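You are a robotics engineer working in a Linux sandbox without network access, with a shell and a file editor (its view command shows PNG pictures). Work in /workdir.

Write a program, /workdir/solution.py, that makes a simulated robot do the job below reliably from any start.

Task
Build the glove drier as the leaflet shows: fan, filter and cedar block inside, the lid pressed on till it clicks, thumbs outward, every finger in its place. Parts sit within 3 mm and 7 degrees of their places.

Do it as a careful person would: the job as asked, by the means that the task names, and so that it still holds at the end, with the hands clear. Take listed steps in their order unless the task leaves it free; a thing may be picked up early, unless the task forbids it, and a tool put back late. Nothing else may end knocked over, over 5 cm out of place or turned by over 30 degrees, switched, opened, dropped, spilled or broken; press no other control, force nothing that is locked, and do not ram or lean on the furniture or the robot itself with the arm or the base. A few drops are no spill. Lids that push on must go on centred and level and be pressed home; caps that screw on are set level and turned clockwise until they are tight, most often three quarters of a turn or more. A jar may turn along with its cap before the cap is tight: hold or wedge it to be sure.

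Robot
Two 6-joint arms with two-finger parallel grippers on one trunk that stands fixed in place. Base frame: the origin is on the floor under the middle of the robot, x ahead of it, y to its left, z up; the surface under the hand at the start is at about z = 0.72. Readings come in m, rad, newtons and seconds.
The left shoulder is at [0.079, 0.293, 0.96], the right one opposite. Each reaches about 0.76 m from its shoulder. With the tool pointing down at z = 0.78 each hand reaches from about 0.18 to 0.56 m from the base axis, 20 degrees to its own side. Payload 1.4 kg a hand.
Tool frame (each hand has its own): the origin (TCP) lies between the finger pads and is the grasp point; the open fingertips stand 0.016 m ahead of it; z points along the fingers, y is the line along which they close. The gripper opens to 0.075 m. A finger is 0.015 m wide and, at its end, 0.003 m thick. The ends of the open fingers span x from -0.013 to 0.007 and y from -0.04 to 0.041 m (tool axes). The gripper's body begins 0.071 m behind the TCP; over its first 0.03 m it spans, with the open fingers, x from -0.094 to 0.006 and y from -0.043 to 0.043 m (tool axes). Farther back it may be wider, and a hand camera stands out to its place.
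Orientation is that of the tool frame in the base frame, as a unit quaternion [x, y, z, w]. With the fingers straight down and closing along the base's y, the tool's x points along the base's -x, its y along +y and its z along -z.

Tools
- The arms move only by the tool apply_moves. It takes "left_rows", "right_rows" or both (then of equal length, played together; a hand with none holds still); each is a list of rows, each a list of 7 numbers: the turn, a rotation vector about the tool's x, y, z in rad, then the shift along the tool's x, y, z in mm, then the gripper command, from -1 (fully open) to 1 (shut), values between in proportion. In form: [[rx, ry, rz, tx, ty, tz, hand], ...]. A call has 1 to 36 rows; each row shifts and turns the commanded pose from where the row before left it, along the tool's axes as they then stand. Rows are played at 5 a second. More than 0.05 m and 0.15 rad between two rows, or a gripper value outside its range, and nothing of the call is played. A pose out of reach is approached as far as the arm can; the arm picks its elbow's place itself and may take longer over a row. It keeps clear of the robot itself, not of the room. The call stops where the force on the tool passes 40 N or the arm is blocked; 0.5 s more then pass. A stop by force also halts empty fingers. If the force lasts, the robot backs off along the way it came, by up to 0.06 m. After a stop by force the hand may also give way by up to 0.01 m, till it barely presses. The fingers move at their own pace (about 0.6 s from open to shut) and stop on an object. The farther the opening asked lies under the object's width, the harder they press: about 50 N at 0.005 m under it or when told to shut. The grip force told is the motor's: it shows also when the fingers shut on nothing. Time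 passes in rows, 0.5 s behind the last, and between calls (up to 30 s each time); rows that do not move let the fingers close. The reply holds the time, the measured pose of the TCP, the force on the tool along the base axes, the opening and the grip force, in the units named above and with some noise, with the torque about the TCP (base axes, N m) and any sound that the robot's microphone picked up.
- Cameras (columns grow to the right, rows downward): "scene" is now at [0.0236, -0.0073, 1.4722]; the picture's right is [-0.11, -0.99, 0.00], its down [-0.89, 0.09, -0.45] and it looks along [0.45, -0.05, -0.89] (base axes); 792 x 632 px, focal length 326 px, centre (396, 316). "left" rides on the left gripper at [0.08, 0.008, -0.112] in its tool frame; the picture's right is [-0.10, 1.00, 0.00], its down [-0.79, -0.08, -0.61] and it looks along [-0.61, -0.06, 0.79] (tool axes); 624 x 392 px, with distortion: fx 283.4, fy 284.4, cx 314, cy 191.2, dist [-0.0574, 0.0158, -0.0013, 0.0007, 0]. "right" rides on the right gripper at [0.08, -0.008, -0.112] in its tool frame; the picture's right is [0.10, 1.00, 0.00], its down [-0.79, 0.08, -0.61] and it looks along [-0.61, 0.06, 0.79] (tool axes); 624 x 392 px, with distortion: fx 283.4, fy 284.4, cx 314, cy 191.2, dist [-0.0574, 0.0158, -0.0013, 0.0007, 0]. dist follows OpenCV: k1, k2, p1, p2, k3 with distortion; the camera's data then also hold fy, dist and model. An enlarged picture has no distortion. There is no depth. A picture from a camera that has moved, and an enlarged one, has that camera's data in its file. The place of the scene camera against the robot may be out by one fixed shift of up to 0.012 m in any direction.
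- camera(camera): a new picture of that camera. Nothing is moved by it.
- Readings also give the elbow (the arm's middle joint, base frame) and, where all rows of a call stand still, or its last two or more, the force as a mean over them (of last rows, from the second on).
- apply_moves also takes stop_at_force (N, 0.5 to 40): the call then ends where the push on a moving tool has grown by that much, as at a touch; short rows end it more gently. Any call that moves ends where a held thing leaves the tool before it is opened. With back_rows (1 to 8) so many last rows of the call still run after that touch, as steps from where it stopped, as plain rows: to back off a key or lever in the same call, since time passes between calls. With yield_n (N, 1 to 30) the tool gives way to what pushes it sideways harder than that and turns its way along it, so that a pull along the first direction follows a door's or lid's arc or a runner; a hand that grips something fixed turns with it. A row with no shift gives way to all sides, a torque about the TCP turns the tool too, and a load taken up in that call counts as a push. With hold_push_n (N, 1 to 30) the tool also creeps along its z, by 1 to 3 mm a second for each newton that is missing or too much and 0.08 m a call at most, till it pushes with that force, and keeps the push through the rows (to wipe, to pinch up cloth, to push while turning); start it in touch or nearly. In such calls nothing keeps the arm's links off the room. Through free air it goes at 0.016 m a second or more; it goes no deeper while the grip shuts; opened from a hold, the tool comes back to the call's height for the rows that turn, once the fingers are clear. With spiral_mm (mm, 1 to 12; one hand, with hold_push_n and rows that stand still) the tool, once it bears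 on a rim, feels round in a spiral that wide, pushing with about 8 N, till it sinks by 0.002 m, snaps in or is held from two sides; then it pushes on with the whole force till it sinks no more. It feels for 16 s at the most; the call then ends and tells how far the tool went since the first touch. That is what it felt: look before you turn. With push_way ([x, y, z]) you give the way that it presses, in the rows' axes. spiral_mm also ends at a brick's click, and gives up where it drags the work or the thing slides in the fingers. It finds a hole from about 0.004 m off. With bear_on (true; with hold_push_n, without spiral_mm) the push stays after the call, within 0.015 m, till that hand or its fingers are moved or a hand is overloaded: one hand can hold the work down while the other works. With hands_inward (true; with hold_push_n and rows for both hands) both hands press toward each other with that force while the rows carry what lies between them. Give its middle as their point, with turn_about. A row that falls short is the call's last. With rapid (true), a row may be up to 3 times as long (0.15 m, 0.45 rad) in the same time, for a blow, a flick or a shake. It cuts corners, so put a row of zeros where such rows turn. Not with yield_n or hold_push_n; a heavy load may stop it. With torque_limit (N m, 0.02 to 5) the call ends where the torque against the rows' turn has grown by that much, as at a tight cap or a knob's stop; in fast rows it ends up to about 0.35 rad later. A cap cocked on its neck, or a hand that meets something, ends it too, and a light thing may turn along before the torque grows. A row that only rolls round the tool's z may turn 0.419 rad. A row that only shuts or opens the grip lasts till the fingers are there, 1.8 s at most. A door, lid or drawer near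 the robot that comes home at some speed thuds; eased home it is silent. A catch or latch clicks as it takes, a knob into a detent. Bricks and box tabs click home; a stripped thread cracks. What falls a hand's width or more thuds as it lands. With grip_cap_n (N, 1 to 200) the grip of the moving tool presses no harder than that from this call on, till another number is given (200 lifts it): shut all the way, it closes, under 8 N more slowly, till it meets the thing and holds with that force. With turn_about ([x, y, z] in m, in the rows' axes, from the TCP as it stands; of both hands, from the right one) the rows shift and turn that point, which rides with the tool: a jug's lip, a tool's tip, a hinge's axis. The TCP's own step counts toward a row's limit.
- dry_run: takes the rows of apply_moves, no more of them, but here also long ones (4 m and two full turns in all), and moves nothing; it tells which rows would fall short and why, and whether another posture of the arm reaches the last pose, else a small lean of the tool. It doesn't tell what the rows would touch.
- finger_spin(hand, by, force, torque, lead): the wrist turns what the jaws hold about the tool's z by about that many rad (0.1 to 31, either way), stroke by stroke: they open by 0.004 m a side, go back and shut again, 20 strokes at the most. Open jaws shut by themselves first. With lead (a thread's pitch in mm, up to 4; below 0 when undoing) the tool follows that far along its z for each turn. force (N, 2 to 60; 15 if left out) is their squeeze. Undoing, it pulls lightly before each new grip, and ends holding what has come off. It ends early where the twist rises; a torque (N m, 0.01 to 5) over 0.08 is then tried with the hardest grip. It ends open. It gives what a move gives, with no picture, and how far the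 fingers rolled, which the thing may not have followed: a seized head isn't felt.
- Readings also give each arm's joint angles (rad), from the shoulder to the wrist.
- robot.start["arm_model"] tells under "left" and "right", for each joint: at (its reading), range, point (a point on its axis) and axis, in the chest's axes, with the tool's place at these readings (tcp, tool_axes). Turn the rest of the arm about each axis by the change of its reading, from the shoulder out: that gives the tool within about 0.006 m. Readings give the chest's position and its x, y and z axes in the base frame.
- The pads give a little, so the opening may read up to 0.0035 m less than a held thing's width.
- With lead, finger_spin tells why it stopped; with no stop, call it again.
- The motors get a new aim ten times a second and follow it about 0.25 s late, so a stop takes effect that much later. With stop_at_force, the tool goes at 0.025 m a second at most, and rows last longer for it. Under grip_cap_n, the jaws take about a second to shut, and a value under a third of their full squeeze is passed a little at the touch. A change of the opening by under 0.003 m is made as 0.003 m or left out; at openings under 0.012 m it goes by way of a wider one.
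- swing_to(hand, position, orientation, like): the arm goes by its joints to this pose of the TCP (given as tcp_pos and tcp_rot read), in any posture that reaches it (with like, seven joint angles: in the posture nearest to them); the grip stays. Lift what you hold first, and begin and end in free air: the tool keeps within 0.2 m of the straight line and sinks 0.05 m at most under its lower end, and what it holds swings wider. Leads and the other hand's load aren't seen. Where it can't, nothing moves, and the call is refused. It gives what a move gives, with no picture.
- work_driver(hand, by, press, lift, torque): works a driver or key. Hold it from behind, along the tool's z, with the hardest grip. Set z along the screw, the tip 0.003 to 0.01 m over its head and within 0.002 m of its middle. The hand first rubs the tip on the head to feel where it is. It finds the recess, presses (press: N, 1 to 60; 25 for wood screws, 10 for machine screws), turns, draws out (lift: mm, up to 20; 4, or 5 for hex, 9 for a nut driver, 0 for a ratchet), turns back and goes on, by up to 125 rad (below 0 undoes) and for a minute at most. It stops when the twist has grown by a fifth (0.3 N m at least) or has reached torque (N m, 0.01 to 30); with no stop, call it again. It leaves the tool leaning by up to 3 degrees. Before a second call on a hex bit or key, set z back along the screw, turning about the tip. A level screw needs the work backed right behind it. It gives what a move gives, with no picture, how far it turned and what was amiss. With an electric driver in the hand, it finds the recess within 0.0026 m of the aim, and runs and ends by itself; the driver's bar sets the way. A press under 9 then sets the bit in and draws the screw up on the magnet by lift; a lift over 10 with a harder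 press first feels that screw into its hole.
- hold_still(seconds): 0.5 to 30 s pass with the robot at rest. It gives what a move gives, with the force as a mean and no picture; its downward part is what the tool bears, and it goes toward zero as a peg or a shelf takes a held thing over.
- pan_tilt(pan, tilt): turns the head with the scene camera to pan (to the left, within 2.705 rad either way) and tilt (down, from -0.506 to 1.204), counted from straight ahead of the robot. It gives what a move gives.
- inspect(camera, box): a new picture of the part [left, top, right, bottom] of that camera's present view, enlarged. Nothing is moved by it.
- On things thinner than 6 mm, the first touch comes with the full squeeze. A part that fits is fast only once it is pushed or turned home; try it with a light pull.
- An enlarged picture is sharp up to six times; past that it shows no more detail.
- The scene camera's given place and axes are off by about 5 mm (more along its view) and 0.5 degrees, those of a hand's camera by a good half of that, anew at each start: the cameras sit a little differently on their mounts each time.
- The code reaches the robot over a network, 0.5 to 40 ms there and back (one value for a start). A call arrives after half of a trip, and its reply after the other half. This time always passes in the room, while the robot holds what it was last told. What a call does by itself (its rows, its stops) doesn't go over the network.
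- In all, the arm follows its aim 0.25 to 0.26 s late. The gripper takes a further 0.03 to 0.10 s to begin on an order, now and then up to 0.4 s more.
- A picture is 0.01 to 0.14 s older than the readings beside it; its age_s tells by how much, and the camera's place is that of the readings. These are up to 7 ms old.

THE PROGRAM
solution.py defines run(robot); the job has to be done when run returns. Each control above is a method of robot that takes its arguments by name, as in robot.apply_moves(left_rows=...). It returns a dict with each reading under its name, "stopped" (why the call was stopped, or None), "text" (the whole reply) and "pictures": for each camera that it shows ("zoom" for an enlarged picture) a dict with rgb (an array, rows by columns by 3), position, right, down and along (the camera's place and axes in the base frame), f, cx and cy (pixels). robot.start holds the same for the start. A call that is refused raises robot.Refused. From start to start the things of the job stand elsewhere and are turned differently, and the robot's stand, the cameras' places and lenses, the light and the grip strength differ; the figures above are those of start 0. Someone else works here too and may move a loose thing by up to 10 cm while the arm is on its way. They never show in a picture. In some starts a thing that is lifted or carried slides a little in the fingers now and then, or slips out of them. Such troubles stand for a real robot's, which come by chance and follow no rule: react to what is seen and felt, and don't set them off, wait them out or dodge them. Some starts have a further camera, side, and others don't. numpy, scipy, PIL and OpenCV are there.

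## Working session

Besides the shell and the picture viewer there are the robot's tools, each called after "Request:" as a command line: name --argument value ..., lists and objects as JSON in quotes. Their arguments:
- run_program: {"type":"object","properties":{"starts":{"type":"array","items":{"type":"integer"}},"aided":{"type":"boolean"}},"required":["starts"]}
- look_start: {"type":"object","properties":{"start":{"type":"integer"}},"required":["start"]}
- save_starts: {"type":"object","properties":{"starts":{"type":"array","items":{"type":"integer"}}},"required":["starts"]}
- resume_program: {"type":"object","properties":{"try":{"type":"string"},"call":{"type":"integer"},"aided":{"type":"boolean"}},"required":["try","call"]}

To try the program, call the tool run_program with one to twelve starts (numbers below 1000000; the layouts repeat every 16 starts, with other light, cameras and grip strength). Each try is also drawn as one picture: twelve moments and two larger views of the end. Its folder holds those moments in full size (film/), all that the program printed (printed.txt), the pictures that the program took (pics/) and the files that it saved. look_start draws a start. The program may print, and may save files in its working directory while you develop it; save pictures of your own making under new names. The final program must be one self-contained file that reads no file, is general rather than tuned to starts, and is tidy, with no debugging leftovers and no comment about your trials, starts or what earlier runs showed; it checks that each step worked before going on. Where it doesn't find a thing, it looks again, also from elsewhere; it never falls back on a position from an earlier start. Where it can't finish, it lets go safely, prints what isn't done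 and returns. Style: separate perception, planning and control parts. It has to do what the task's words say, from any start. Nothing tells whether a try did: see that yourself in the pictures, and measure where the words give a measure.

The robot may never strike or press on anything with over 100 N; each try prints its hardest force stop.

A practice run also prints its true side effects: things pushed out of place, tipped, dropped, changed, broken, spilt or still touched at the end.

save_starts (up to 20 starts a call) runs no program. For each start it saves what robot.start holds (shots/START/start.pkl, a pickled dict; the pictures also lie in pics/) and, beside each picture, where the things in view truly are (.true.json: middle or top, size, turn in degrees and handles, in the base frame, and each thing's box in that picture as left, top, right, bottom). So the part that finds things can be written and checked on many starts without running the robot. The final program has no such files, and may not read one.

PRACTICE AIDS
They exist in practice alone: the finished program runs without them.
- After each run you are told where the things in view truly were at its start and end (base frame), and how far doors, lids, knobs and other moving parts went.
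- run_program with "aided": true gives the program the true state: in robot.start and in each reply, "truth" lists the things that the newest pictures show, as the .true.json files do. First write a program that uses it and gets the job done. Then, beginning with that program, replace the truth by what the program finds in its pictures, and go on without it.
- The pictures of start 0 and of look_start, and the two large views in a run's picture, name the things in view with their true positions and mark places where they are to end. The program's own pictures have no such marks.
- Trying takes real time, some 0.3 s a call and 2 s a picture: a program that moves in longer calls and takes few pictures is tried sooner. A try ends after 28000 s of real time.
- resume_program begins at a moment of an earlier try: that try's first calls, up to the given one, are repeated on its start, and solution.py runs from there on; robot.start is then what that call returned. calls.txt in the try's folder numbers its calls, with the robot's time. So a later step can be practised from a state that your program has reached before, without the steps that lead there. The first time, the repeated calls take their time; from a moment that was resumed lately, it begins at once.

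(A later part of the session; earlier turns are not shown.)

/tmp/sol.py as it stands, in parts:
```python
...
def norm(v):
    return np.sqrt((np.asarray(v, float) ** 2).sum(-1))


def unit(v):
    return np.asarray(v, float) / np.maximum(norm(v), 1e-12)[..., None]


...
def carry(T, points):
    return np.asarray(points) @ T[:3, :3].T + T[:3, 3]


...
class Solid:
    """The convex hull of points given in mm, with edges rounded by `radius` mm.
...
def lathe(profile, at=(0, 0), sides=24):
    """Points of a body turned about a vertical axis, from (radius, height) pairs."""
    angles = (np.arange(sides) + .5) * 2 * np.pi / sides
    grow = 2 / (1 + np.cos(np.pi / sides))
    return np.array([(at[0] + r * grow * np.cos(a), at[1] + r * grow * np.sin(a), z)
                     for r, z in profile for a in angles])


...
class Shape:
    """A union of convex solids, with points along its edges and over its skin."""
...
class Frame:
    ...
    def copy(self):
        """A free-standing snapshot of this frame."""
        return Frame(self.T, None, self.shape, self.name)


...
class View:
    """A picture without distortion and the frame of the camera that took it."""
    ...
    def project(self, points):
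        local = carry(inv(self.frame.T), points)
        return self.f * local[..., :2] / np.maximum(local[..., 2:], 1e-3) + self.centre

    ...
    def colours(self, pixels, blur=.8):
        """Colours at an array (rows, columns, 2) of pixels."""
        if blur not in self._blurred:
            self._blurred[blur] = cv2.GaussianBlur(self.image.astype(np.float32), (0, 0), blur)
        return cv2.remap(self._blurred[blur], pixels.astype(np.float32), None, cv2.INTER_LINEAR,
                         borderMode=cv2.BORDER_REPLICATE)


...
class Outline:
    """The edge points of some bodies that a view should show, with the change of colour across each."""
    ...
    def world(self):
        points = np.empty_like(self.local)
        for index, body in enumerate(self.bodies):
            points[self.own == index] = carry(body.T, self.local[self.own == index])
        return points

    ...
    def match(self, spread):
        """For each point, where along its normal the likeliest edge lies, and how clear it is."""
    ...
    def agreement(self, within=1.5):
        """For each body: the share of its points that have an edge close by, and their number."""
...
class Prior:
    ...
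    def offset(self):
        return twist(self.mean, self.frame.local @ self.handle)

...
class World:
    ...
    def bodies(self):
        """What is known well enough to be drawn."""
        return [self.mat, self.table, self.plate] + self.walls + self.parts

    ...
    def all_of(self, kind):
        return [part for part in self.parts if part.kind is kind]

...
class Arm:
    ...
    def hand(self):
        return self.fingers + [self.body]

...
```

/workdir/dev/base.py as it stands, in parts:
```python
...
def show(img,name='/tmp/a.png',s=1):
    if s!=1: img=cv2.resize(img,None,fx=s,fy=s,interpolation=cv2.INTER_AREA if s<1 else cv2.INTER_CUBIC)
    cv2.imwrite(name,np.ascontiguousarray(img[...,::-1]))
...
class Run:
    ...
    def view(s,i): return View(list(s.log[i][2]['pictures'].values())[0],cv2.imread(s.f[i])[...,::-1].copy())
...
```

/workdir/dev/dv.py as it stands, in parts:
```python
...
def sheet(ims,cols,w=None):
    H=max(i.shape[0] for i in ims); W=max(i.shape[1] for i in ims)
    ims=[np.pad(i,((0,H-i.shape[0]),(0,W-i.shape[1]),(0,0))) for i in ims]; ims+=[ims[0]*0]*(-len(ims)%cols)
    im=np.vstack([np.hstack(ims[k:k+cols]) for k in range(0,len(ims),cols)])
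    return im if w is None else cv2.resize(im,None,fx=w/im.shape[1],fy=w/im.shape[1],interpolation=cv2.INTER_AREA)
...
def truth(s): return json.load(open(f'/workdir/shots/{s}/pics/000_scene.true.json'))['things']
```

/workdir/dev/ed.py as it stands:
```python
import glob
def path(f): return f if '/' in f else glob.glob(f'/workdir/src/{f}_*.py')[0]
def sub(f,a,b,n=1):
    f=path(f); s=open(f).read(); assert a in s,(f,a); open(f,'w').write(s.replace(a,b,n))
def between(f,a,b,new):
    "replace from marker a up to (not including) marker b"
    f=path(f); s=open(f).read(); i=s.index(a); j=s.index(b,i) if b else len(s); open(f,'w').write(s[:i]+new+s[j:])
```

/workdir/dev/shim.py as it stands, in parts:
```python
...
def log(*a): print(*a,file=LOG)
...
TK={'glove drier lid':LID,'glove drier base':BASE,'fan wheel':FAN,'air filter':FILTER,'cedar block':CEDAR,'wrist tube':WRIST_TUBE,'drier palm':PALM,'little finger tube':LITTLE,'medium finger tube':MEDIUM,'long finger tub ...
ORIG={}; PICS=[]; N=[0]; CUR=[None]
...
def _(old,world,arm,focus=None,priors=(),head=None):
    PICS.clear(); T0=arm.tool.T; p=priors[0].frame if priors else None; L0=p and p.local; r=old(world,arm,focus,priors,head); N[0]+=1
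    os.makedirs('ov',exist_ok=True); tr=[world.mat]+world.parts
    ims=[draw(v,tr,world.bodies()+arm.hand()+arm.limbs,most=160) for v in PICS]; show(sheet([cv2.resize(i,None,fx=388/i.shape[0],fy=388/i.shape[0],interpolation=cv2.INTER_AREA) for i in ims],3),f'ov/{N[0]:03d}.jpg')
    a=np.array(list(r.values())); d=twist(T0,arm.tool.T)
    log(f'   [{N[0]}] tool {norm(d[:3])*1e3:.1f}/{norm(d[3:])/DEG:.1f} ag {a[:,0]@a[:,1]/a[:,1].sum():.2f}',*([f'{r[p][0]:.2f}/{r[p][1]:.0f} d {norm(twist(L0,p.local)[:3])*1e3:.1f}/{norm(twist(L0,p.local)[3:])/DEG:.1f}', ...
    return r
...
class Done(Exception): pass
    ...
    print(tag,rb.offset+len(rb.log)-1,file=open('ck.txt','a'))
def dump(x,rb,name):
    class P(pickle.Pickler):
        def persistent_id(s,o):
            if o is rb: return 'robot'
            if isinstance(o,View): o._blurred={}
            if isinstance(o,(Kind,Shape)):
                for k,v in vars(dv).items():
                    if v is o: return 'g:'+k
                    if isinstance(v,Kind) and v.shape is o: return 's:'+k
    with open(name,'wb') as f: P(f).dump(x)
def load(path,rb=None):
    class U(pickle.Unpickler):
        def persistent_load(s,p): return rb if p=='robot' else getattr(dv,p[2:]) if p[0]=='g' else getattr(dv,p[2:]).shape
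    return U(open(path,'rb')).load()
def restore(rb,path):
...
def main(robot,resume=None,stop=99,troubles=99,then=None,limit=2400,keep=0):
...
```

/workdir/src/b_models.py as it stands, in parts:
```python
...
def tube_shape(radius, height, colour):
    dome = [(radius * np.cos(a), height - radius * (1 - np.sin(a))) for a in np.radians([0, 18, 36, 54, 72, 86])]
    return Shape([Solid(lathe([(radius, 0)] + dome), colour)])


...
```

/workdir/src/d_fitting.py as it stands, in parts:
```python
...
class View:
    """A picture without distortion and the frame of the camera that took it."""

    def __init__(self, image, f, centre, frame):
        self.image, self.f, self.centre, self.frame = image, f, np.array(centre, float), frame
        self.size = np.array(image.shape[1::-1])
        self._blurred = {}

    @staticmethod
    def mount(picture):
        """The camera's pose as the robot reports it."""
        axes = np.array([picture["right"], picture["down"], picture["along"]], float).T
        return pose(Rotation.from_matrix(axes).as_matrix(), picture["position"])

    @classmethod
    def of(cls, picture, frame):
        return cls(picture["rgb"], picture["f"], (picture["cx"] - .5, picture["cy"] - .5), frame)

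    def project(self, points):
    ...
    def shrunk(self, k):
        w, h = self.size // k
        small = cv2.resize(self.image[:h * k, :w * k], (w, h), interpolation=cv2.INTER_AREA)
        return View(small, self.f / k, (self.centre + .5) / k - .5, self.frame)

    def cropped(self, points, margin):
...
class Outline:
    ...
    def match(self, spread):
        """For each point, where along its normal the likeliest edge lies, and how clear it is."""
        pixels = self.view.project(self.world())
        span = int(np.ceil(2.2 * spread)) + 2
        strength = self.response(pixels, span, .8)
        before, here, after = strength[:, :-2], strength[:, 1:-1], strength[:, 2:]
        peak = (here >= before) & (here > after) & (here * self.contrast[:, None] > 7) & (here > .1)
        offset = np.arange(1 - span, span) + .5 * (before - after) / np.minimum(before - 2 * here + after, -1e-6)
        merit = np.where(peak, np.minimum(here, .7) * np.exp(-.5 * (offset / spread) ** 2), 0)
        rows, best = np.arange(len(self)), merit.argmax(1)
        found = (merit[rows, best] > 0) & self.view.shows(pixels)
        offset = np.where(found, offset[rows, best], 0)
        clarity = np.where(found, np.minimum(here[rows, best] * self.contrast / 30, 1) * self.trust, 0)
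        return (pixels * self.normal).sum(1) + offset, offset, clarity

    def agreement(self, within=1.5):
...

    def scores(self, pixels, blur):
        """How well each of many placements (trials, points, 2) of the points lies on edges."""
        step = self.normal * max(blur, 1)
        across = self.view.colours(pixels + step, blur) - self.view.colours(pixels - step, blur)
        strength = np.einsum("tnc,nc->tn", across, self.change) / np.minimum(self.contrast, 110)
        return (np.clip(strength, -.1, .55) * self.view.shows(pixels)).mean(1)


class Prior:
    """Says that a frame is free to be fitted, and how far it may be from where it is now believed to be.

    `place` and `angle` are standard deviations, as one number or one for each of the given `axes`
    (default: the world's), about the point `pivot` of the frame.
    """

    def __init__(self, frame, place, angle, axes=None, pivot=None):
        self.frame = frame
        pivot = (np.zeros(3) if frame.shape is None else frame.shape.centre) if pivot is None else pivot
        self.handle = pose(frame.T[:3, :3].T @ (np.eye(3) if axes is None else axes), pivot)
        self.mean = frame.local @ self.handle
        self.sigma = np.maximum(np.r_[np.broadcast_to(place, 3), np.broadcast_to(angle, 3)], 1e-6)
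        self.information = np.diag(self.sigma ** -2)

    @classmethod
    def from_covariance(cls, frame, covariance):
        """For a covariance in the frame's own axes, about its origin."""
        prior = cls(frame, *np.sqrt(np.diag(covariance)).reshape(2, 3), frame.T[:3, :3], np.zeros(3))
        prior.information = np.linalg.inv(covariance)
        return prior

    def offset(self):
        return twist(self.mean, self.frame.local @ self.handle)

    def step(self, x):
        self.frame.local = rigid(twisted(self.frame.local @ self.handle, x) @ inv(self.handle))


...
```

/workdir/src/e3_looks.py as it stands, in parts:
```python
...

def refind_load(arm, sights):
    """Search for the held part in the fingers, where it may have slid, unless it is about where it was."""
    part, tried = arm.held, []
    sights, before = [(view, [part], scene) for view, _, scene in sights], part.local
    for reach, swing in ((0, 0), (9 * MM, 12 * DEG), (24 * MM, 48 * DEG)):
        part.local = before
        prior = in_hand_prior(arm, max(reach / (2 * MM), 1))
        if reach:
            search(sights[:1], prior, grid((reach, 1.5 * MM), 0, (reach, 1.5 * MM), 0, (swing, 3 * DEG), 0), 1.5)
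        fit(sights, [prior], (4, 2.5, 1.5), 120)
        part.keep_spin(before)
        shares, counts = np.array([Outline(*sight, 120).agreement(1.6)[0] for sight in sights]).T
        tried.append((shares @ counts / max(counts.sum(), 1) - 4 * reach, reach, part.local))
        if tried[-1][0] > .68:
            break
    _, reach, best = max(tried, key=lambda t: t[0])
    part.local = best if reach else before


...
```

```bash
cd /workdir; python3 - <<'E'
import sys; sys.path.insert(0,'dev')
from ed import *
sub('dev/shim.py',"""L0=p and p.local; r=old(world,arm,focus,priors,head); N[0]+=1
""","""L0=p and p.local
    os.makedirs('lk',exist_ok=True); c0=len(RB[0].log)+RB[0].offset; dump((world,arm,focus,priors,head,CUR[0] and CUR[0].part is p and getattr(CUR[0],'seat',None)),RB[0],f'lk/{N[0]+1:03d}.pkl',light=True)
    r=old(world,arm,focus,priors,head); N[0]+=1
    pickle.dump(([(c0+k,v.f,v.centre) for k,v in enumerate(PICS)],RB[0].last.get('truth'),sys._getframe(2).f_code.co_qualname,sys._getframe(3).f_code.co_qualname),open(f'lk/{N[0]:03d}.pkl','ab'))
""")
sub('dev/shim.py',"def dump(x,rb,name):","def dump(x,rb,name,light=False):")
sub('dev/shim.py',"""            if isinstance(o,View): o._blurred={}
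""","""            if isinstance(o,View): o._blurred={}
            if light and (isinstance(o,np.ndarray) and o.dtype==np.uint8 and o.ndim==3 or isinstance(o,(Survey,Workplace))): return 'robot'
            if light and isinstance(o,Shape): o._skins={} if o.reach>.3 else o._skins
""")
sub('dev/shim.py',"    return U(open(path,'rb')).load()","    f=open(path,'rb'); x=U(f).load(); REST[0]=f; return x\nREST=[None]")
E
cat > dev/replay.py <<'E'
# rerun a recorded try offline (same code => same calls), regenerating log/dumps in runs/RUN/re/
import sys,os,pickle,cv2,glob
d='/workdir/runs/'+sys.argv[1]; os.makedirs(d+'/re',exist_ok=True); os.chdir(d+'/re'); open('log.txt','w')
sys.path.insert(0,'/workdir/dev')
from shim import *
import shim
L=pickle.load(open(d+'/log.pkl','rb'))
def full(n):
    r=dict(L[n][2])
    if r.get('pictures'): r['pictures']={c:dict(p,rgb=cv2.imread(f'{d}/pics/{n:03d}_{c}.png')[...,::-1].copy()) for c,p in r['pictures'].items()}
    return r
class R:
    class Refused(Exception): pass
    def __init__(s): s.n=0; s.start=full(0)
    def __getattr__(s,name):
        def f(**k):
            s.n+=1
            if s.n>=len(L) or L[s.n][0]!=name: print('diverged',s.n); raise Done()
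            if 'refused' in L[s.n][2]: raise s.Refused(L[s.n][2]['refused'])
            return full(s.n)
        return f
shim.show=lambda *a:0; shim.draw=lambda v,*a,**k:v.image
main(R())
E
ls runs/031_start56/pics | head -8; grep -c . runs/031_start56/calls.txt; python3 --version; (for s in 54 56; do python3 dev/replay.py 031_start$s; done > /tmp/r1.txt 2>&1 &  for s in 64 62; do python3 dev/replay.py 031_start$s; done > /tmp/r2.txt 2>&1 & sleep 45; cat /tmp/r1.txt /tmp/r2.txt; ls -la runs/031_start54/re/lk | tail -3)
```

```text
000_left.json
000_left.png
000_right.json
000_right.png
000_scene.json
000_scene.png
005_scene.json
005_scene.png
1262
Python 3.13.15
[ WARN:0@12.147] global loadsave.cpp:275 findDecoder imread_('/workdir/runs/031_start54/pics/012_zoom.png'): can't open/read file: check file path/integrity
a','')[:1],[0,0]); e[0]+=1; e[1]+=time.time()-t
           ~~~~~~~~~~~~~~~~~^^^^^
  File "/workdir/dev/replay.py", line 20, in f
    return full(s.n)
  File "/workdir/dev/replay.py", line 10, in full
    if r.get('pictures'): r['pictures']={c:dict(p,rgb=cv2.imread(f'{d}/pics/{n:03d}_{c}.png')[...,::-1].copy()) for c,p in r['pictures'].items()}
                                                      ~~~~~~~~~~~~~~~~~~~~~~~~~~~~~~~~~~~~~~~^^^^^^^^^^
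TypeError: 'NoneType' object is not subscriptable

[ WARN:0@0.904] global loadsave.cpp:275 findDecoder imread_('/workdir/runs/031_start56/pics/004_scene.png'): can't open/read file: check file path/integrity
a','')[:1],[0,0]); e[0]+=1; e[1]+=time.time()-t
           ~~~~~~~~~~~~~~~~~^^^^^
  File "/workdir/dev/replay.py", line 20, in f
    return full(s.n)
  File "/workdir/dev/replay.py", line 10, in full
    if r.get('pictures'): r['pictures']={c:dict(p,rgb=cv2.imread(f'{d}/pics/{n:03d}_{c}.png')[...,::-1].copy()) for c,p in r['pictures'].items()}
                                                      ~~~~~~~~~~~~~~~~~~~~~~~~~~~~~~~~~~~~~~~^^^^^^^^^^
TypeError: 'NoneType' object is not subscriptable

[ WARN:0@1.676] global loadsave.cpp:275 findDecoder imread_('/workdir/runs/031_start64/pics/004_scene.png'): can't open/read file: check file path/integrity
a','')[:1],[0,0]); e[0]+=1; e[1]+=time.time()-t
           ~~~~~~~~~~~~~~~~~^^^^^
  File "/workdir/dev/replay.py", line 20, in f
    return full(s.n)
  File "/workdir/dev/replay.py", line 10, in full
    if r.get('pictures'): r['pictures']={c:dict(p,rgb=cv2.imread(f'{d}/pics/{n:03d}_{c}.png')[...,::-1].copy()) for c,p in r['pictures'].items()}
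                                                      ~~~~~~~~~~~~~~~~~~~~~~~~~~~~~~~~~~~~~~~^^^^^^^^^^
TypeError: 'NoneType' object is not subscriptable

[ WARN:0@1.425] global loadsave.cpp:275 findDecoder imread_('/workdir/runs/031_start62/pics/004_scene.png'): can't open/read file: check file path/integrity
a','')[:1],[0,0]); e[0]+=1; e[1]+=time.time()-t
           ~~~~~~~~~~~~~~~~~^^^^^
  File "/workdir/dev/replay.py", line 20, in f
    return full(s.n)
  File "/workdir/dev/replay.py", line 10, in full
    if r.get('pictures'): r['pictures']={c:dict(p,rgb=cv2.imread(f'{d}/pics/{n:03d}_{c}.png')[...,::-1].copy()) for c,p in r['pictures'].items()}
                                                      ~~~~~~~~~~~~~~~~~~~~~~~~~~~~~~~~~~~~~~~^^^^^^^^^^
TypeError: 'NoneType' object is not subscriptable
ls: cannot access 'runs/031_start54/re/lk': No such file or directory
```

```bash
cd /workdir; python3 - <<'E'
import sys,pickle,glob; sys.path.insert(0,'dev')
from ed import *
L=pickle.load(open('runs/031_start56/log.pkl','rb')); print(sum(bool(l[2].get('pictures')) for l in L), len({f.split('/')[-1].split('_')[0] for f in glob.glob('runs/031_start56/pics/*.png')}))
sub('dev/shim.py',"c0=len(RB[0].log)+RB[0].offset;","c0=sum(bool(l[2].get('pictures')) for l in RB[0].log);")
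sub('dev/replay.py',"def full(n):","NUM=sorted({int(f.split('/')[-1].split('_')[0]) for f in glob.glob(d+'/pics/*.png')}); ORD=np.cumsum([bool(l[2].get('pictures')) for l in L])-1\ndef full(n):")
sub('dev/replay.py',"{n:03d}_{c}","{NUM[ORD[n]]:03d}_{c}")
E
(for s in 54 56; do OMP_NUM_THREADS=1 python3 dev/replay.py 031_start$s; done > /tmp/r1.txt 2>&1 &  for s in 64 62; do OMP_NUM_THREADS=1 python3 dev/replay.py 031_start$s; done > /tmp/r2.txt 2>&1 & wait; tail -n 5 /tmp/r1.txt /tmp/r2.txt; du -sh runs/031*/re/lk; for d in runs/031*; do ls $d/re/lk | wc -l; done)
```

```text
682 682
==> /tmp/r1.txt <==
diverged 747
diverged 1263

==> /tmp/r2.txt <==
94M	runs/031_start54/re/lk
162M	runs/031_start56/re/lk
141M	runs/031_start62/re/lk
171M	runs/031_start64/re/lk
106
182
158
191
```

```bash
cd /workdir; cat > dev/lk.py <<'E'
# offline looks: Look(path).run()
import sys; sys.path.insert(0,'/workdir/dev')
from shim import *
import shim
class Look:
    def __init__(s,path):
        s.path=path; s.world,s.arm,s.focus,s.priors,s.head,s.seat=load(path); s.pics,s.truth,s.c1,s.c2=pickle.load(REST[0])
        s.d=path.split('/lk/')[0].removesuffix('/re'); s.tag=s.d.split('/')[-1].replace('_start','.')+'/'+path[-7:-4]
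        s.part=s.priors[0].frame if s.priors else None; s.held=s.part is not None and s.part is s.arm.held
    def run(s):
        num=sorted({int(f.split('/')[-1].split('_')[0]) for f in glob.glob(s.d+'/pics/*.png')}); it=iter(s.pics); s.views=[]
        def nxt(frame):
            k,f,c=next(it); s.views.append(View(cv2.imread(f'{s.d}/pics/{num[k]:03d}_zoom.png')[...,::-1].copy(),f,c,frame)); return s.views[-1]
        s.arm.picture=lambda *a:nxt(s.arm.eye)
        if s.head: s.head.picture=lambda *a:nxt(s.head.frame.copy())
        s.before=s.part.T if s.part else None
        s.r=ORIG[dv,'look'](s.world,s.arm,s.focus,s.priors,s.head); return s
    def true(s,p):
        c=[t for t in s.truth or [] if TK.get(t['name']) is p.kind]
        t=c and min(c,key=lambda t:norm(t['centre']-p.middle)); return t if t and norm(t['centre']-p.middle)<.04 else None
    def err(s):
        "middle error relative to the base, and tilt error"
        b=s.world.all_of(BASE)[0]; tb,t=s.true(b),s.true(s.part)
        if not (t and tb): return None
        off=b.middle-tb['centre']; off[2]=0
        return s.part.middle-t['centre']-off, np.arccos(min(s.part.T[2,2],1))/DEG-t.get('tilt',0)
    def draw(s,k,sc=1,only=False): return draw(s.views[k],[s.part] if only else [s.world.mat]+s.world.parts,s.world.bodies()+s.arm.hand()+s.arm.limbs,s=sc,most=160)
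def looks(*pats):
    for p in pats:
        for f in sorted(glob.glob(f'/workdir/runs/{p}/lk/*.pkl')+glob.glob(f'/workdir/runs/{p}/re/lk/*.pkl')): yield Look(f)
def one(tag):
    r,n=tag.split('/'); r=r.replace('.','_start'); return Look((glob.glob(f'/workdir/runs/{r}/lk/{n}.pkl')+glob.glob(f'/workdir/runs/{r}/re/lk/{n}.pkl'))[0])
E
cat > /tmp/t.py <<'E'
import sys; sys.path.insert(0,'/workdir/dev')
from lk import *
l=one('031.56/139').run(); print(l.truth[7],l.c1,l.c2,l.err())
a=l.draw(0,4,True)[150*4-300:150*4+350,312*4-250:312*4+250]; b=l.draw(1,2,True)[130:780,380:880]
l=one('031.64/173').run(); c=l.draw(1,2,True)[130:780,380:880]
show(sheet([a,b,c],3),'/tmp/a.jpg')
E
python3 /tmp/t.py
```

```text
{'name': 'medium finger tube', 'centre': [0.425, 0.026, 0.914], 'size': [0.016, 0.016, 0.064], 'yaw': -22.0, 'tilt': 0, 'foot_top_z': [0.882, 0.946]} Fitting.see Placing.approach (array([ 0.0004, -0.0006,  0.0001]), np.float64(1.34749581937046))
```

View /tmp/a.jpg

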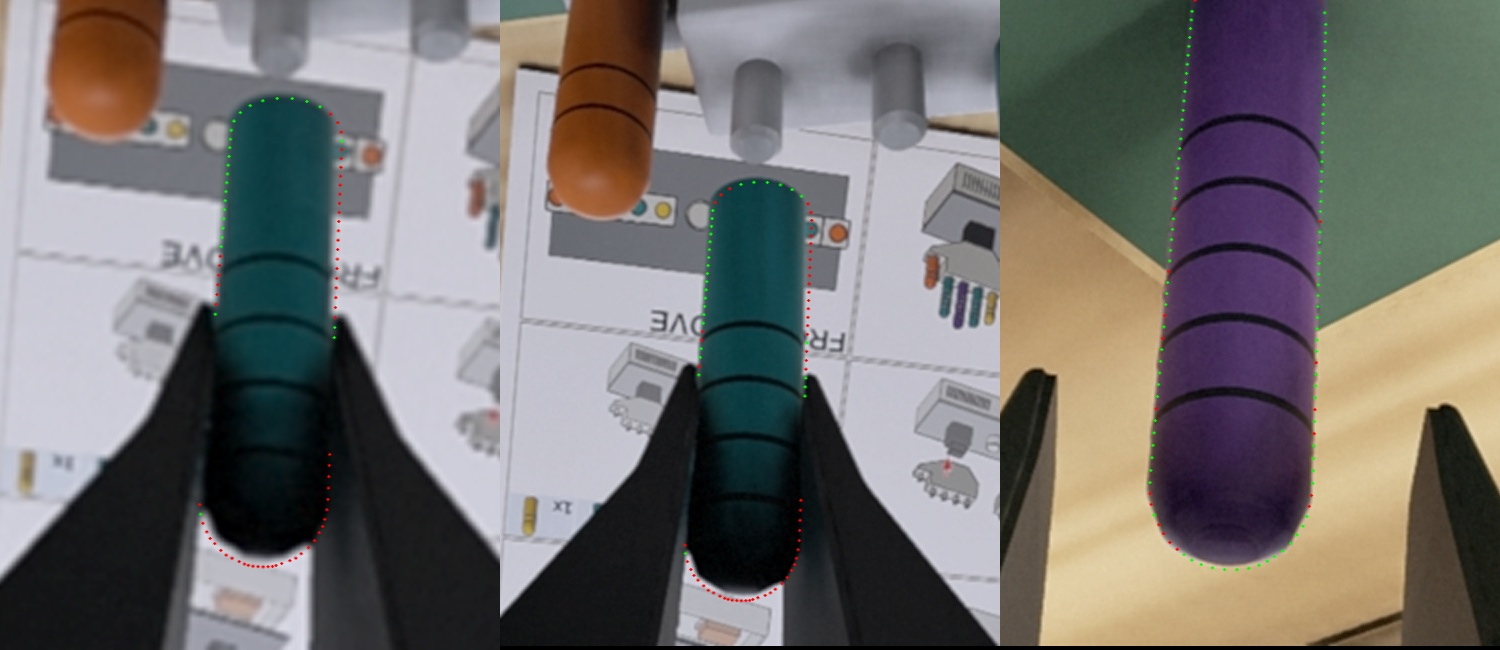

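```bash
cd /workdir; cat > /tmp/t.py <<'E'
import sys; sys.path.insert(0,'/workdir/dev')
from lk import *
for run in ('54','56','62','64'):
    D={}
    for f in sorted(glob.glob(f'/workdir/runs/031_start{run}/re/lk/*.pkl'))[10::9]:
        l=Look(f).run()
        for k,v in enumerate(l.views):
            o=Outline(v,l.world.parts,l.world.bodies()+l.arm.hand()+l.arm.limbs,160)
            if not len(o): continue
            px=v.project(o.world()); _,off,cl=o.match(2.)
            t=np.arange(-6,6.01,.25); P=v.colours(px[:,None]+(off[:,None]+t)[...,None]*o.normal[:,None],.5).mean(-1)
            a,b=P[:,:5].mean(1),P[:,-5:].mean(1); ok=(cl>.9)&o.rim&(np.abs(a-b)>30)&(P[:,:6].std(1)<3)&(P[:,-6:].std(1)<3)
            row=[np.log(b/np.maximum(a,1)),off]
            for g in (1,1.6,2.2):
                Q=P**g; qa,qb=Q[:,:5].mean(1),Q[:,-5:].mean(1); row.append(off+((qb[:,None]-Q)/(qb-qa+1e-9)[:,None]).sum(1)*.25-6.125)
            S=(P-a[:,None])/(b-a+1e-9)[:,None]; row.append(((S>.16)&(S<.84)).sum(1)*.125)
            D.setdefault(k,[]).append(np.array(row).T[ok])
    for k in D:
        d=np.vstack(D[k]); print(run,k,'sigma %.1f'%np.median(d[:,-1]),end=' | ')
        for lo,hi in ((-3,-.8),(-.8,0),(0,.8),(.8,1.5),(1.5,5)):
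            m=(d[:,0]>lo)&(d[:,0]<hi); print(m.sum(),' '.join(f'{x:.2f}' for x in np.median(d[m,1:5],0)) if m.sum()>5 else '',end=' | ')
        print()
E
python3 /tmp/t.py
```

```text
54 0 sigma 1.0 | 511 0.09 -0.14 -0.33 -0.50 | 282 -0.06 -0.23 -0.30 -0.37 | 1235 -0.51 -0.42 -0.31 -0.20 | 1157 -1.02 -0.54 -0.35 -0.18 | 90 -1.19 -0.80 -0.44 -0.16 | 
54 1 sigma 1.0 | 263 -0.15 -0.14 -0.34 -0.53 | 202 -0.49 -0.81 -0.89 -0.98 | 308 -0.20 -0.05 0.06 0.18 | 475 -0.73 -0.53 -0.32 -0.14 | 39 -1.34 -0.93 -0.61 -0.33 | 
54 2 sigma 0.8 | 955 -0.37 -0.63 -0.75 -0.87 | 296 0.00 -0.55 -0.58 -0.62 | 433 -0.09 0.75 0.68 0.63 | 203 0.04 0.03 0.16 0.25 | 4  | 
56 0 sigma 1.0 | 1033 0.00 -0.12 -0.23 -0.36 | 593 -0.21 -0.67 -0.72 -0.75 | 806 -0.52 -0.12 -0.01 0.05 | 604 -0.58 -0.34 -0.12 0.07 | 443 -0.32 -0.08 0.31 0.60 | 
56 1 sigma 1.0 | 539 0.01 -0.27 -0.50 -0.70 | 378 -0.02 -0.43 -0.48 -0.54 | 397 0.01 -0.42 -0.28 -0.15 | 124 -0.11 -0.35 -0.16 0.02 | 215 -0.04 -0.21 0.06 0.26 | 
56 2 sigma 0.6 | 1150 -0.18 -0.42 -0.52 -0.63 | 668 0.02 -0.08 -0.11 -0.12 | 953 -0.36 -0.18 -0.16 -0.13 | 895 -0.39 -0.31 -0.17 -0.04 | 250 -0.34 -0.54 -0.33 -0.11 | 
62 0 sigma 1.0 | 992 0.04 -0.04 -0.16 -0.28 | 624 -0.10 -0.48 -0.58 -0.64 | 680 -0.43 0.09 0.14 0.18 | 901 -0.60 -0.39 -0.18 -0.00 | 511 -0.35 -0.36 -0.06 0.19 | 
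62 1 sigma 1.0 | 667 -0.02 -0.24 -0.44 -0.60 | 260 -0.28 -0.86 -0.98 -1.11 | 284 -0.31 -0.11 -0.03 0.09 | 289 -0.28 -0.49 -0.30 -0.09 | 142 -0.06 -0.30 0.00 0.27 | 
62 2 sigma 0.6 | 715 -0.08 -0.24 -0.33 -0.40 | 364 -0.13 -0.35 -0.38 -0.40 | 687 -0.17 -0.29 -0.25 -0.18 | 570 -0.18 -0.33 -0.19 -0.07 | 291 -0.09 -0.12 0.09 0.24 | 
64 0 sigma 1.0 | 921 0.05 0.02 -0.10 -0.23 | 1330 0.01 -0.05 -0.12 -0.17 | 1603 -0.34 -0.02 0.06 0.14 | 1357 -0.62 -0.50 -0.29 -0.09 | 595 -0.42 -0.34 -0.02 0.21 | 
64 1 sigma 1.0 | 821 -0.12 -0.34 -0.48 -0.63 | 796 -0.07 -0.17 -0.24 -0.29 | 1070 -0.27 -0.11 0.00 0.10 | 845 -0.50 -0.40 -0.21 -0.03 | 217 -0.19 -0.25 0.06 0.29 | 
64 2 sigma 0.8 | 660 0.01 -0.07 -0.19 -0.29 | 881 -0.12 -0.28 -0.32 -0.37 | 1216 -0.35 -0.38 -0.33 -0.28 | 1215 -0.44 -0.50 -0.30 -0.14 | 312 -0.20 -0.48 -0.18 0.00 | 
```

```bash
cd /workdir; cat > dev/le.py <<'E'
# error statistics of looks: le.py pattern [filter-expr] [-v]
import sys,os; os.environ['OMP_NUM_THREADS']='1'; sys.path.insert(0,'/workdir/dev')
from lk import *
from multiprocessing import Pool
cv2.setNumThreads(1)
if os.environ.get('X'): exec(os.environ['X'])
def job(f):
    l=Look(f)
    if l.part is None or not eval(sys.argv[2] if len(sys.argv)>2 else 'True'): return None
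    l.run(); e=l.err()
    return e and (l.tag,'tube' if l.part.kind.round and l.part.kind is not FAN else l.part.name[:5],'held' if l.held else 'check' if 'check' in l.c1 else 'loose',e[0]*1e3,e[1],l.r[l.part][0])
fs=sorted(sum([glob.glob(f'/workdir/runs/{p}/lk/*.pkl')+glob.glob(f'/workdir/runs/{p}/re/lk/*.pkl') for p in sys.argv[1].split(',')],[]))
t=time.time(); R=[r for r in Pool(2).map(job,fs,8) if r]
for key in sorted({r[1:3] for r in R},key=lambda k:k[::-1]):
    S=[r for r in R if r[1:3]==key]; e=np.array([r[3] for r in S]); a=np.abs([r[4] for r in S]); sh=np.array([r[5] for r in S])
    print(f'{key[1]:5s} {key[0]:5s} n{len(S):3d} xy {np.median(norm(e[:,:2])):.2f}/{np.percentile(norm(e[:,:2]),90):.1f} z {np.median(e[:,2]):+.1f}/{np.percentile(abs(e[:,2]),90):.1f} tilt {np.median(a):.1f}/{np.percentile(a,90):.1f} share {np.median(sh):.2f}/{np.percentile(sh,10):.2f}',*[f'{r[0][4:]}:{norm(r[3]):.0f}/{r[4]:.0f}' for r in S if norm(r[3])>3.5 or abs(r[4])>4][:7])
print('all xy %.3f z %.3f tilt %.3f'%tuple(np.mean([[min(norm(r[3][:2]),3),min(abs(r[3][2]),3),min(abs(r[4]),3)] for r in R],0)),f'{time.time()-t:.0f}s')
E
python3 dev/le.py '031*'
```

```text
check cedar n  6 xy 1.16/2.1 z -1.4/2.2 tilt 0.8/1.7 share 0.90/0.83
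check fan   n  3 xy 0.39/0.4 z -0.8/1.3 tilt 1.9/1.9 share 0.77/0.75
check filte n 13 xy 1.16/1.6 z +2.0/3.0 tilt 3.2/4.7 share 0.81/0.77 54/029:3/5 54/030:3/5 54/056:1/4 54/057:1/5
check palm  n  6 xy 0.40/1.0 z -0.6/1.0 tilt 0.5/0.7 share 0.73/0.67
check tube  n 24 xy 0.82/1.6 z -0.9/1.9 tilt 0.5/0.8 share 0.98/0.75 64/171:49/1
check wrist n  8 xy 0.92/1.5 z -1.4/2.2 tilt 0.5/5.0 share 0.88/0.74 56/053:2/4 56/054:2/7
held  cedar n 22 xy 1.36/2.7 z -0.8/1.4 tilt 1.7/2.7 share 0.74/0.58 64/024:4/1
held  fan   n 12 xy 0.93/1.4 z -1.0/1.9 tilt 1.6/2.2 share 0.70/0.62
held  filte n 97 xy 1.81/4.2 z -1.0/2.9 tilt 0.4/0.9 share 0.82/0.69 54/033:8/4 54/034:11/1 54/035:11/1 54/036:10/-0 54/045:4/-0 54/062:4/0 54/065:4/1
held  palm  n 29 xy 0.57/1.5 z -0.7/1.2 tilt 0.5/0.9 share 0.71/0.66
held  tube  n112 xy 0.95/2.1 z -0.9/6.1 tilt 0.7/2.2 share 0.70/0.45 56/102:2/5 56/103:7/-2 56/104:8/-2 56/105:8/-3 56/106:8/-1 56/140:8/1 56/141:26/2
held  wrist n 25 xy 0.93/1.6 z -0.7/1.9 tilt 0.5/1.0 share 0.79/0.67
loose cedar n 15 xy 1.12/2.5 z -0.3/0.6 tilt 0.4/1.3 share 0.88/0.83
loose fan   n  6 xy 0.80/1.8 z -0.1/0.5 tilt 0.2/0.3 share 0.86/0.81
loose filte n 27 xy 1.88/5.1 z -0.1/0.9 tilt 0.6/3.7 share 0.86/0.74 54/031:1/5 54/032:1/7 54/037:11/0 54/048:4/1 54/049:5/1 54/090:1/4 54/095:11/1
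loose palm  n 15 xy 0.64/1.4 z -0.2/0.6 tilt 0.2/0.4 share 0.88/0.78
loose tube  n 57 xy 0.75/2.1 z +0.1/0.7 tilt 0.2/0.4 share 0.94/0.76
loose wrist n 16 xy 1.26/2.1 z -0.2/1.3 tilt 0.2/0.7 share 0.83/0.73
all xy 1.229 z 0.969 tilt 0.718 223s
```

```bash
cd /workdir; cat > /tmp/t.py <<'E'
import sys; sys.path.insert(0,'/workdir/dev')
from lk import *
from scipy.signal import find_peaks
D={}
for l in looks('031_start62','031_start64'):
    if l.part is None or l.held or not l.part.kind.round or l.part.kind is FAN or 'take_hold' not in l.c1: continue
    l.run(); v=l.views[1]; T=l.part.T; r,h=l.part.shape.high[0],l.part.shape.high[2]
    e=carry(inv(T),v.frame.T[:3,3]); w=unit([e[0],e[1],0]); z=np.arange(.004,h-.004,.0001)
    p=v.colours(v.project(carry(T,w*r+np.outer(z,Z)))[None],.6)[0].mean(1); p=p/cv2.GaussianBlur(p[None],(0,0),25)[0]
    k,pr=find_peaks(-p,prominence=.25,width=3)
    D.setdefault(l.part.name,[]).append((np.round(z[k]*1e3,1).tolist(),round(float(np.median(pr['widths']))/10,2) if len(k) else 0))
for k,v in D.items():
    print(k)
    for x in v[:5]: print('  ',x)
E
python3 /tmp/t.py
```

```text
thumb
   ([24.8, 33.8], 1.09)
   ([25.2, 34.2], 1.1)
   ([24.8, 33.9], 1.4)
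   ([24.9, 33.8], 1.26)
   ([24.9, 33.9], 1.13)
little finger
   ([25.8, 34.8], 1.03)
   ([25.9, 34.9], 1.0)
   ([25.5, 34.8], 1.13)
   ([25.4, 34.5], 1.06)
   ([25.8, 34.8], 0.99)
medium finger
   ([25.0, 35.0, 44.1], 1.93)
   ([25.2, 34.5, 44.0, 53.2], 1.54)
   ([25.4, 34.4, 43.2, 52.3], 1.09)
   ([25.3, 34.2, 43.3, 52.1], 1.08)
   ([24.0, 33.2, 41.9, 51.0], 1.26)
long finger
   ([24.7, 33.8, 42.9, 51.9, 60.9], 1.12)
   ([11.7, 24.9, 33.9, 42.9, 52.1, 61.0], 1.15)
   ([25.1, 34.1, 43.0, 52.0, 60.9], 1.08)
   ([25.2, 34.2, 43.0, 52.0, 61.0], 1.09)
   ([25.1, 34.3, 43.3, 52.3, 61.3], 1.07)
```

```bash
cd /workdir; python3 - <<'E'
import sys; sys.path.insert(0,'dev')
from ed import *
sub('d',"""    \"\"\"A picture without distortion and the frame of the camera that took it.\"\"\"

    def __init__(self, image, f, centre, frame):
        self.image, self.f, self.centre, self.frame = image, f, np.array(centre, float), frame
""","""    \"\"\"A picture without distortion and the frame of the camera that took it.

    Blur makes white seem to reach into black by `bleed` pixels.
    \"\"\"

    bleed = .8

    def __init__(self, image, f, centre, frame):
        self.image, self.f, self.centre, self.frame = image, f, np.array(centre, float), frame
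""")
sub('d',"""        return View(small, self.f / k, (self.centre + .5) / k - .5, self.frame)
""","""        view = View(small, self.f / k, (self.centre + .5) / k - .5, self.frame)
        view.bleed = self.bleed / k
        return view
""")
sub('d',"""        offset = np.where(found, offset[rows, best], 0)
""","""        offset = np.where(found, offset[rows, best], 0)
        before, after = self.view.colours(pixels + (offset + [[-2.5], [2.5]])[..., None] * self.normal).sum(-1)
        offset += self.view.bleed * (after - before) / (after + before + 1)
""")
E
F="'54/' not in l.tag and (int(l.tag[-3:])%2 or l.part.kind.round)"; for b in 0 .8 1.4; do X="View.bleed=$b" python3 dev/le.py '031*' "$F" | grep -E "tube|wrist|^all" | cut -c1-150; done
```

```text
check tube  n 24 xy 0.82/1.6 z -0.9/1.9 tilt 0.5/0.8 share 0.98/0.75 64/171:49/1
check wrist n  4 xy 1.01/1.4 z -1.4/2.1 tilt 0.5/3.2 share 0.90/0.77 56/053:2/4
held  tube  n112 xy 0.95/2.1 z -0.9/6.1 tilt 0.7/2.2 share 0.70/0.45 56/102:2/5 56/103:7/-2 56/104:8/-2 56/105:8/-3 56/106:8/-1 56/140:8/1 56/141:26/2
held  wrist n 12 xy 0.99/1.3 z -0.8/1.4 tilt 0.4/1.0 share 0.77/0.67
loose tube  n 57 xy 0.75/2.1 z +0.1/0.7 tilt 0.2/0.4 share 0.94/0.76
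loose wrist n  8 xy 1.17/2.0 z -0.2/1.3 tilt 0.2/0.6 share 0.82/0.75
all xy 1.065 z 0.903 tilt 0.673 152s
check tube  n 24 xy 0.84/1.5 z -0.9/1.8 tilt 0.4/0.6 share 0.98/0.81 64/171:49/1
check wrist n  4 xy 0.72/1.0 z -0.7/1.2 tilt 0.5/1.4 share 0.89/0.77
held  tube  n112 xy 0.96/2.0 z -1.0/3.2 tilt 0.6/2.9 share 0.72/0.50 56/104:8/-1 56/105:8/-3 56/106:8/-1 56/141:23/-4 62/106:4/-0 64/111:4/1 64/160:3/
held  wrist n 12 xy 0.67/1.5 z -0.6/1.2 tilt 0.5/0.6 share 0.76/0.65
loose tube  n 57 xy 0.67/2.2 z +0.1/0.7 tilt 0.2/0.4 share 0.94/0.77
loose wrist n  8 xy 1.17/1.9 z -0.2/1.1 tilt 0.3/0.6 share 0.79/0.74
all xy 1.026 z 0.855 tilt 0.683 152s
check tube  n 24 xy 1.01/1.4 z -0.9/1.8 tilt 0.3/0.5 share 0.97/0.83 64/171:49/1
check wrist n  4 xy 0.92/1.4 z -0.3/0.9 tilt 0.5/1.4 share 0.81/0.74
held  tube  n112 xy 0.93/1.9 z -1.0/3.1 tilt 0.6/2.7 share 0.72/0.50 56/104:8/-1 56/105:7/-3 56/106:8/-1 56/140:8/2 56/141:6/-4 62/106:4/-0 64/170:50/
held  wrist n 12 xy 0.80/1.3 z -0.2/0.9 tilt 0.5/0.9 share 0.70/0.59
loose tube  n 57 xy 0.72/2.2 z +0.1/0.6 tilt 0.2/0.4 share 0.95/0.76
loose wrist n  8 xy 1.18/1.9 z -0.1/1.1 tilt 0.3/0.5 share 0.76/0.68
all xy 1.025 z 0.837 tilt 0.670 146s
```

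```bash
cd /workdir; python3 - <<'E'
import sys; sys.path.insert(0,'dev')
from ed import *
sub('b',"""    return Shape([Solid(lathe([(radius, 0)] + dome), colour)])
""","""    rings = [Solid(lathe([(radius + .05, z - .5), (radius + .05, z + .5)]), (25, 25, 25), paint=True)
             for z in np.arange(25, height - radius, 9)]
    return Shape([Solid(lathe([(radius, 0)] + dome), colour)] + rings)
""")
sub('d',"""    def scores(self, pixels, blur):""","""    def support(self):
        \"\"\"The weight of the points that have an edge near them and that of all, with rare directions counting more.\"\"\"
        if not len(self):
            return 0., 0.
        _, offset, clarity = self.match(2.)
        sector = np.round(np.arctan2(*self.normal.T) / (30 * DEG)).astype(int) % 12
        weight = np.minimum(self.contrast, 70) * self.trust
        weight /= np.sqrt(np.bincount(sector, weight)[sector])
        return weight @ ((clarity > 0) * np.exp(-(offset / 2.5) ** 4)), weight.sum()

    def scores(self, pixels, blur):""")
sub('d',"""class Prior:
""","""def support(sights):
    \"\"\"From 0 to 1, how well the pictures bear out the poses of the bodies that are traced in them.\"\"\"
    found, sought = np.sum([Outline(*sight, 160).support() for sight in sights], 0)
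    return found / max(sought, 1)


class Prior:
""")
sub('e3',"""        shares, counts = np.array([Outline(*sight, 120).agreement(1.6)[0] for sight in sights]).T
        tried.append((shares @ counts / max(counts.sum(), 1) - 4 * reach, reach, part.local))
        if tried[-1][0] > .68:
            break
""","""        tried.append((support(sights) - 4 * reach, reach, part.local))
        DBG.append((tried[-1][0] + 4 * reach, part.T))
""")
sub('e3',"def refind_load","DBG=[]\ndef refind_load")
E
cat > /tmp/t.py <<'E'
import sys,os; os.environ['OMP_NUM_THREADS']='1'; sys.path.insert(0,'/workdir/dev')
from lk import *
from multiprocessing import Pool
cv2.setNumThreads(1)
def job(f):
    l=Look(f)
    if not l.held: return
    DBG.clear(); l.run(); T=l.part.T; out=[]
    if l.err() is None: return
    for s,P in DBG: l.part.T=P; e=l.err(); out.append((s,norm(e[0])*1e3 if e else 40))
    return l.tag,l.part.name[:6],out
R=[r for r in Pool(2).map(job,sorted(glob.glob('/workdir/runs/031_start[56][624]/re/lk/*.pkl')),8) if r]
pickle.dump(R,open('/tmp/R.pkl','wb'))
for k in sorted({r[1] for r in R}):
    s=np.array([r[2][0][0] for r in R if r[1]==k and r[2][0][1]<3.5]); print(k,len(s),np.percentile(s,[0,10,50]).round(2))
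for r in R:
    o=r[2]
    if max(o[1][0],o[2][0])>o[0][0]+.06 or o[0][0]<.5: print(r[0][4:],r[1],*[f'{s:.2f}:{e:.0f}' for s,e in o])
E
python3 /tmp/t.py
```

```text
cedar  22 [0.49 0.67 0.72]
fan 12 [0.61 0.63 0.78]
filter 77 [0.69 0.79 0.92]
little 26 [0.55 0.59 0.74]
long f 23 [0.49 0.55 0.67]
medium 39 [0.39 0.6  0.71]
palm 29 [0.62 0.7  0.76]
thumb 12 [0.61 0.64 0.75]
wrist  25 [0.52 0.65 0.8 ]
54/033 filter 0.50:9 0.50:9 0.41:19
54/034 filter 0.74:11 0.86:12 0.86:12
56/084 thumb 0.72:2 0.79:2 0.79:2
56/103 medium 0.61:3 0.54:14 0.75:30
56/104 medium 0.68:8 0.73:9 0.76:39
56/106 medium 0.64:8 0.65:11 0.72:40
56/139 medium 0.48:2 0.33:10 0.22:40
56/140 medium 0.39:2 0.30:7 0.18:38
56/141 medium 0.37:10 0.45:23 0.21:38
56/142 medium 0.31:24 0.41:34 0.40:40
62/016 cedar  0.49:3 0.49:3 0.51:3
62/057 wrist  0.73:2 0.82:2 0.82:2
62/130 little 0.56:3 0.77:2 0.77:2
64/154 little 0.72:2 0.69:2 0.80:1
64/160 medium 0.69:0 0.75:3 0.75:3
64/175 long f 0.45:11 0.47:7 0.47:6
64/177 long f 0.46:10 0.47:7 0.28:40
64/182 long f 0.49:2 0.43:15 0.14:40
```

```bash
cd /workdir; cat > /tmp/t.py <<'E'
import sys; sys.path.insert(0,'/workdir/dev')
from lk import *
ims=[]
for t in ('031.56/103','031.56/140'):
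    DBG.clear(); l=one(t).run(); l.part.T=DBG[0][1]
    for k,v in enumerate(l.views):
        c=v.project(l.part.middle); sc=int(round(3.2/(v.f/norm(v.frame.T[:3,3]-l.part.middle)/2500)))or 1
        im=np.pad(l.draw(k,sc,True),((300,300),(300,300),(0,0))); x,y=(c*sc+300).astype(int); ims.append(im[max(y-290,0):y+290,max(x-130,0):x+130])
show(sheet(ims,6),'/tmp/a.jpg')
E
python3 /tmp/t.py
```

```text
(no output)
```

View /tmp/a.jpg

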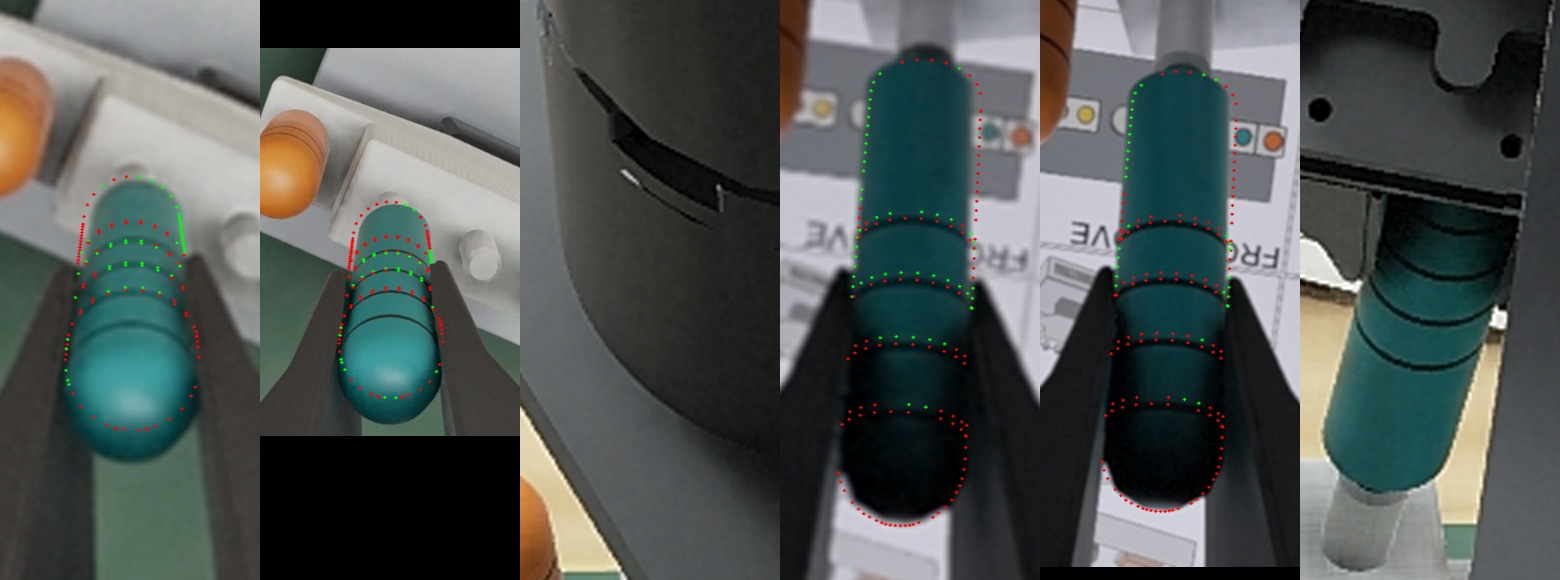

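```bash
cd /workdir; cat > /tmp/t.py <<'E'
import sys,os; os.environ['OMP_NUM_THREADS']='1'; sys.path.insert(0,'/workdir/dev')
from lk import *
from multiprocessing import Pool
cv2.setNumThreads(1)
def job(f):
    l=Look(f)
    if l.part is None or l.held or not l.part.kind.round or l.part.kind is FAN: return
    l.run(); out=[]
    for v in l.views[:2]:
        o=Outline(v,[l.part],l.world.bodies()+l.arm.hand(),300); _,off,cl=o.match(3.); h,r=l.part.shape.high[2],l.part.shape.high[0]
        body=(cl>.8)&o.rim; z=o.local[:,2]; mm=off/o.pixels_per_m*1e3
        e=carry(inv(l.part.T),v.frame.T[:3,3]); side=np.cross(e,o.local)[:,2]
        S=[mm[body&(z>.002)&(z<h-r)&(side*s>0)] for s in (1,-1)]; top=mm[body&(z>h-r*.3)]; sh=mm[body&(z>h-r*.8)&(z<h-r*.3)]
        out+=[np.mean([np.median(x) for x in S]) if min(map(len,S))>5 else np.nan,*[np.median(x) if len(x)>3 else np.nan for x in (sh,top)],np.median(o.pixels_per_m)/1e3]
    return l.tag[4:6],l.part.name,out
R=[r for r in Pool(2).map(job,sorted(glob.glob('/workdir/runs/031_start[56][62]/re/lk/*.pkl')+glob.glob('/workdir/runs/031_start64/re/lk/*.pkl')),8) if r]
for k in sorted({r[:2] for r in R},key=lambda k:k[::-1]): print(*k,np.nanmedian([r[2] for r in R if r[:2]==k],0).round(2))
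E
python3 /tmp/t.py 2>&1 | grep -v -i warn
```

```text
  for k in sorted({r[:2] for r in R},key=lambda k:k[::-1]): print(*k,np.nanmedian([r[2] for r in R if r[:2]==k],0).round(2))
56 little finger [-0.07 -0.14 -0.15  1.51  0.    0.06  0.02  6.54]
62 little finger [-0.09 -0.16 -0.12  1.47  0.03  0.07 -0.06  6.83]
64 little finger [-0.21 -0.24 -0.11  1.5   0.02  0.03 -0.02  6.12]
56 long finger [-0.    0.29  0.22  1.48 -0.01 -0.04 -0.24  4.71]
62 long finger [-0.03  0.02  0.19  1.45  0.06  0.04  0.    4.84]
64 long finger [ 0.11  0.07  0.09  1.52  0.11  0.05 -0.12  4.69]
56 medium finger [-0.06 -0.31  0.04  1.48  0.03  0.08 -0.09  7.33]
62 medium finger [-0.15 -0.37 -0.06  1.44  0.02 -0.   -0.11  6.65]
64 medium finger [-0.35 -0.41 -0.13  1.49 -0.05  0.04 -0.17  5.2 ]
56 thumb [-0.08  0.08   nan  1.51  0.06  0.17   nan  7.5 ]
62 thumb [-0.21 -0.06   nan  1.5   0.04  0.17   nan  7.78]
64 thumb [-0.09  0.09   nan  1.51  0.03  0.19   nan  7.64]
```

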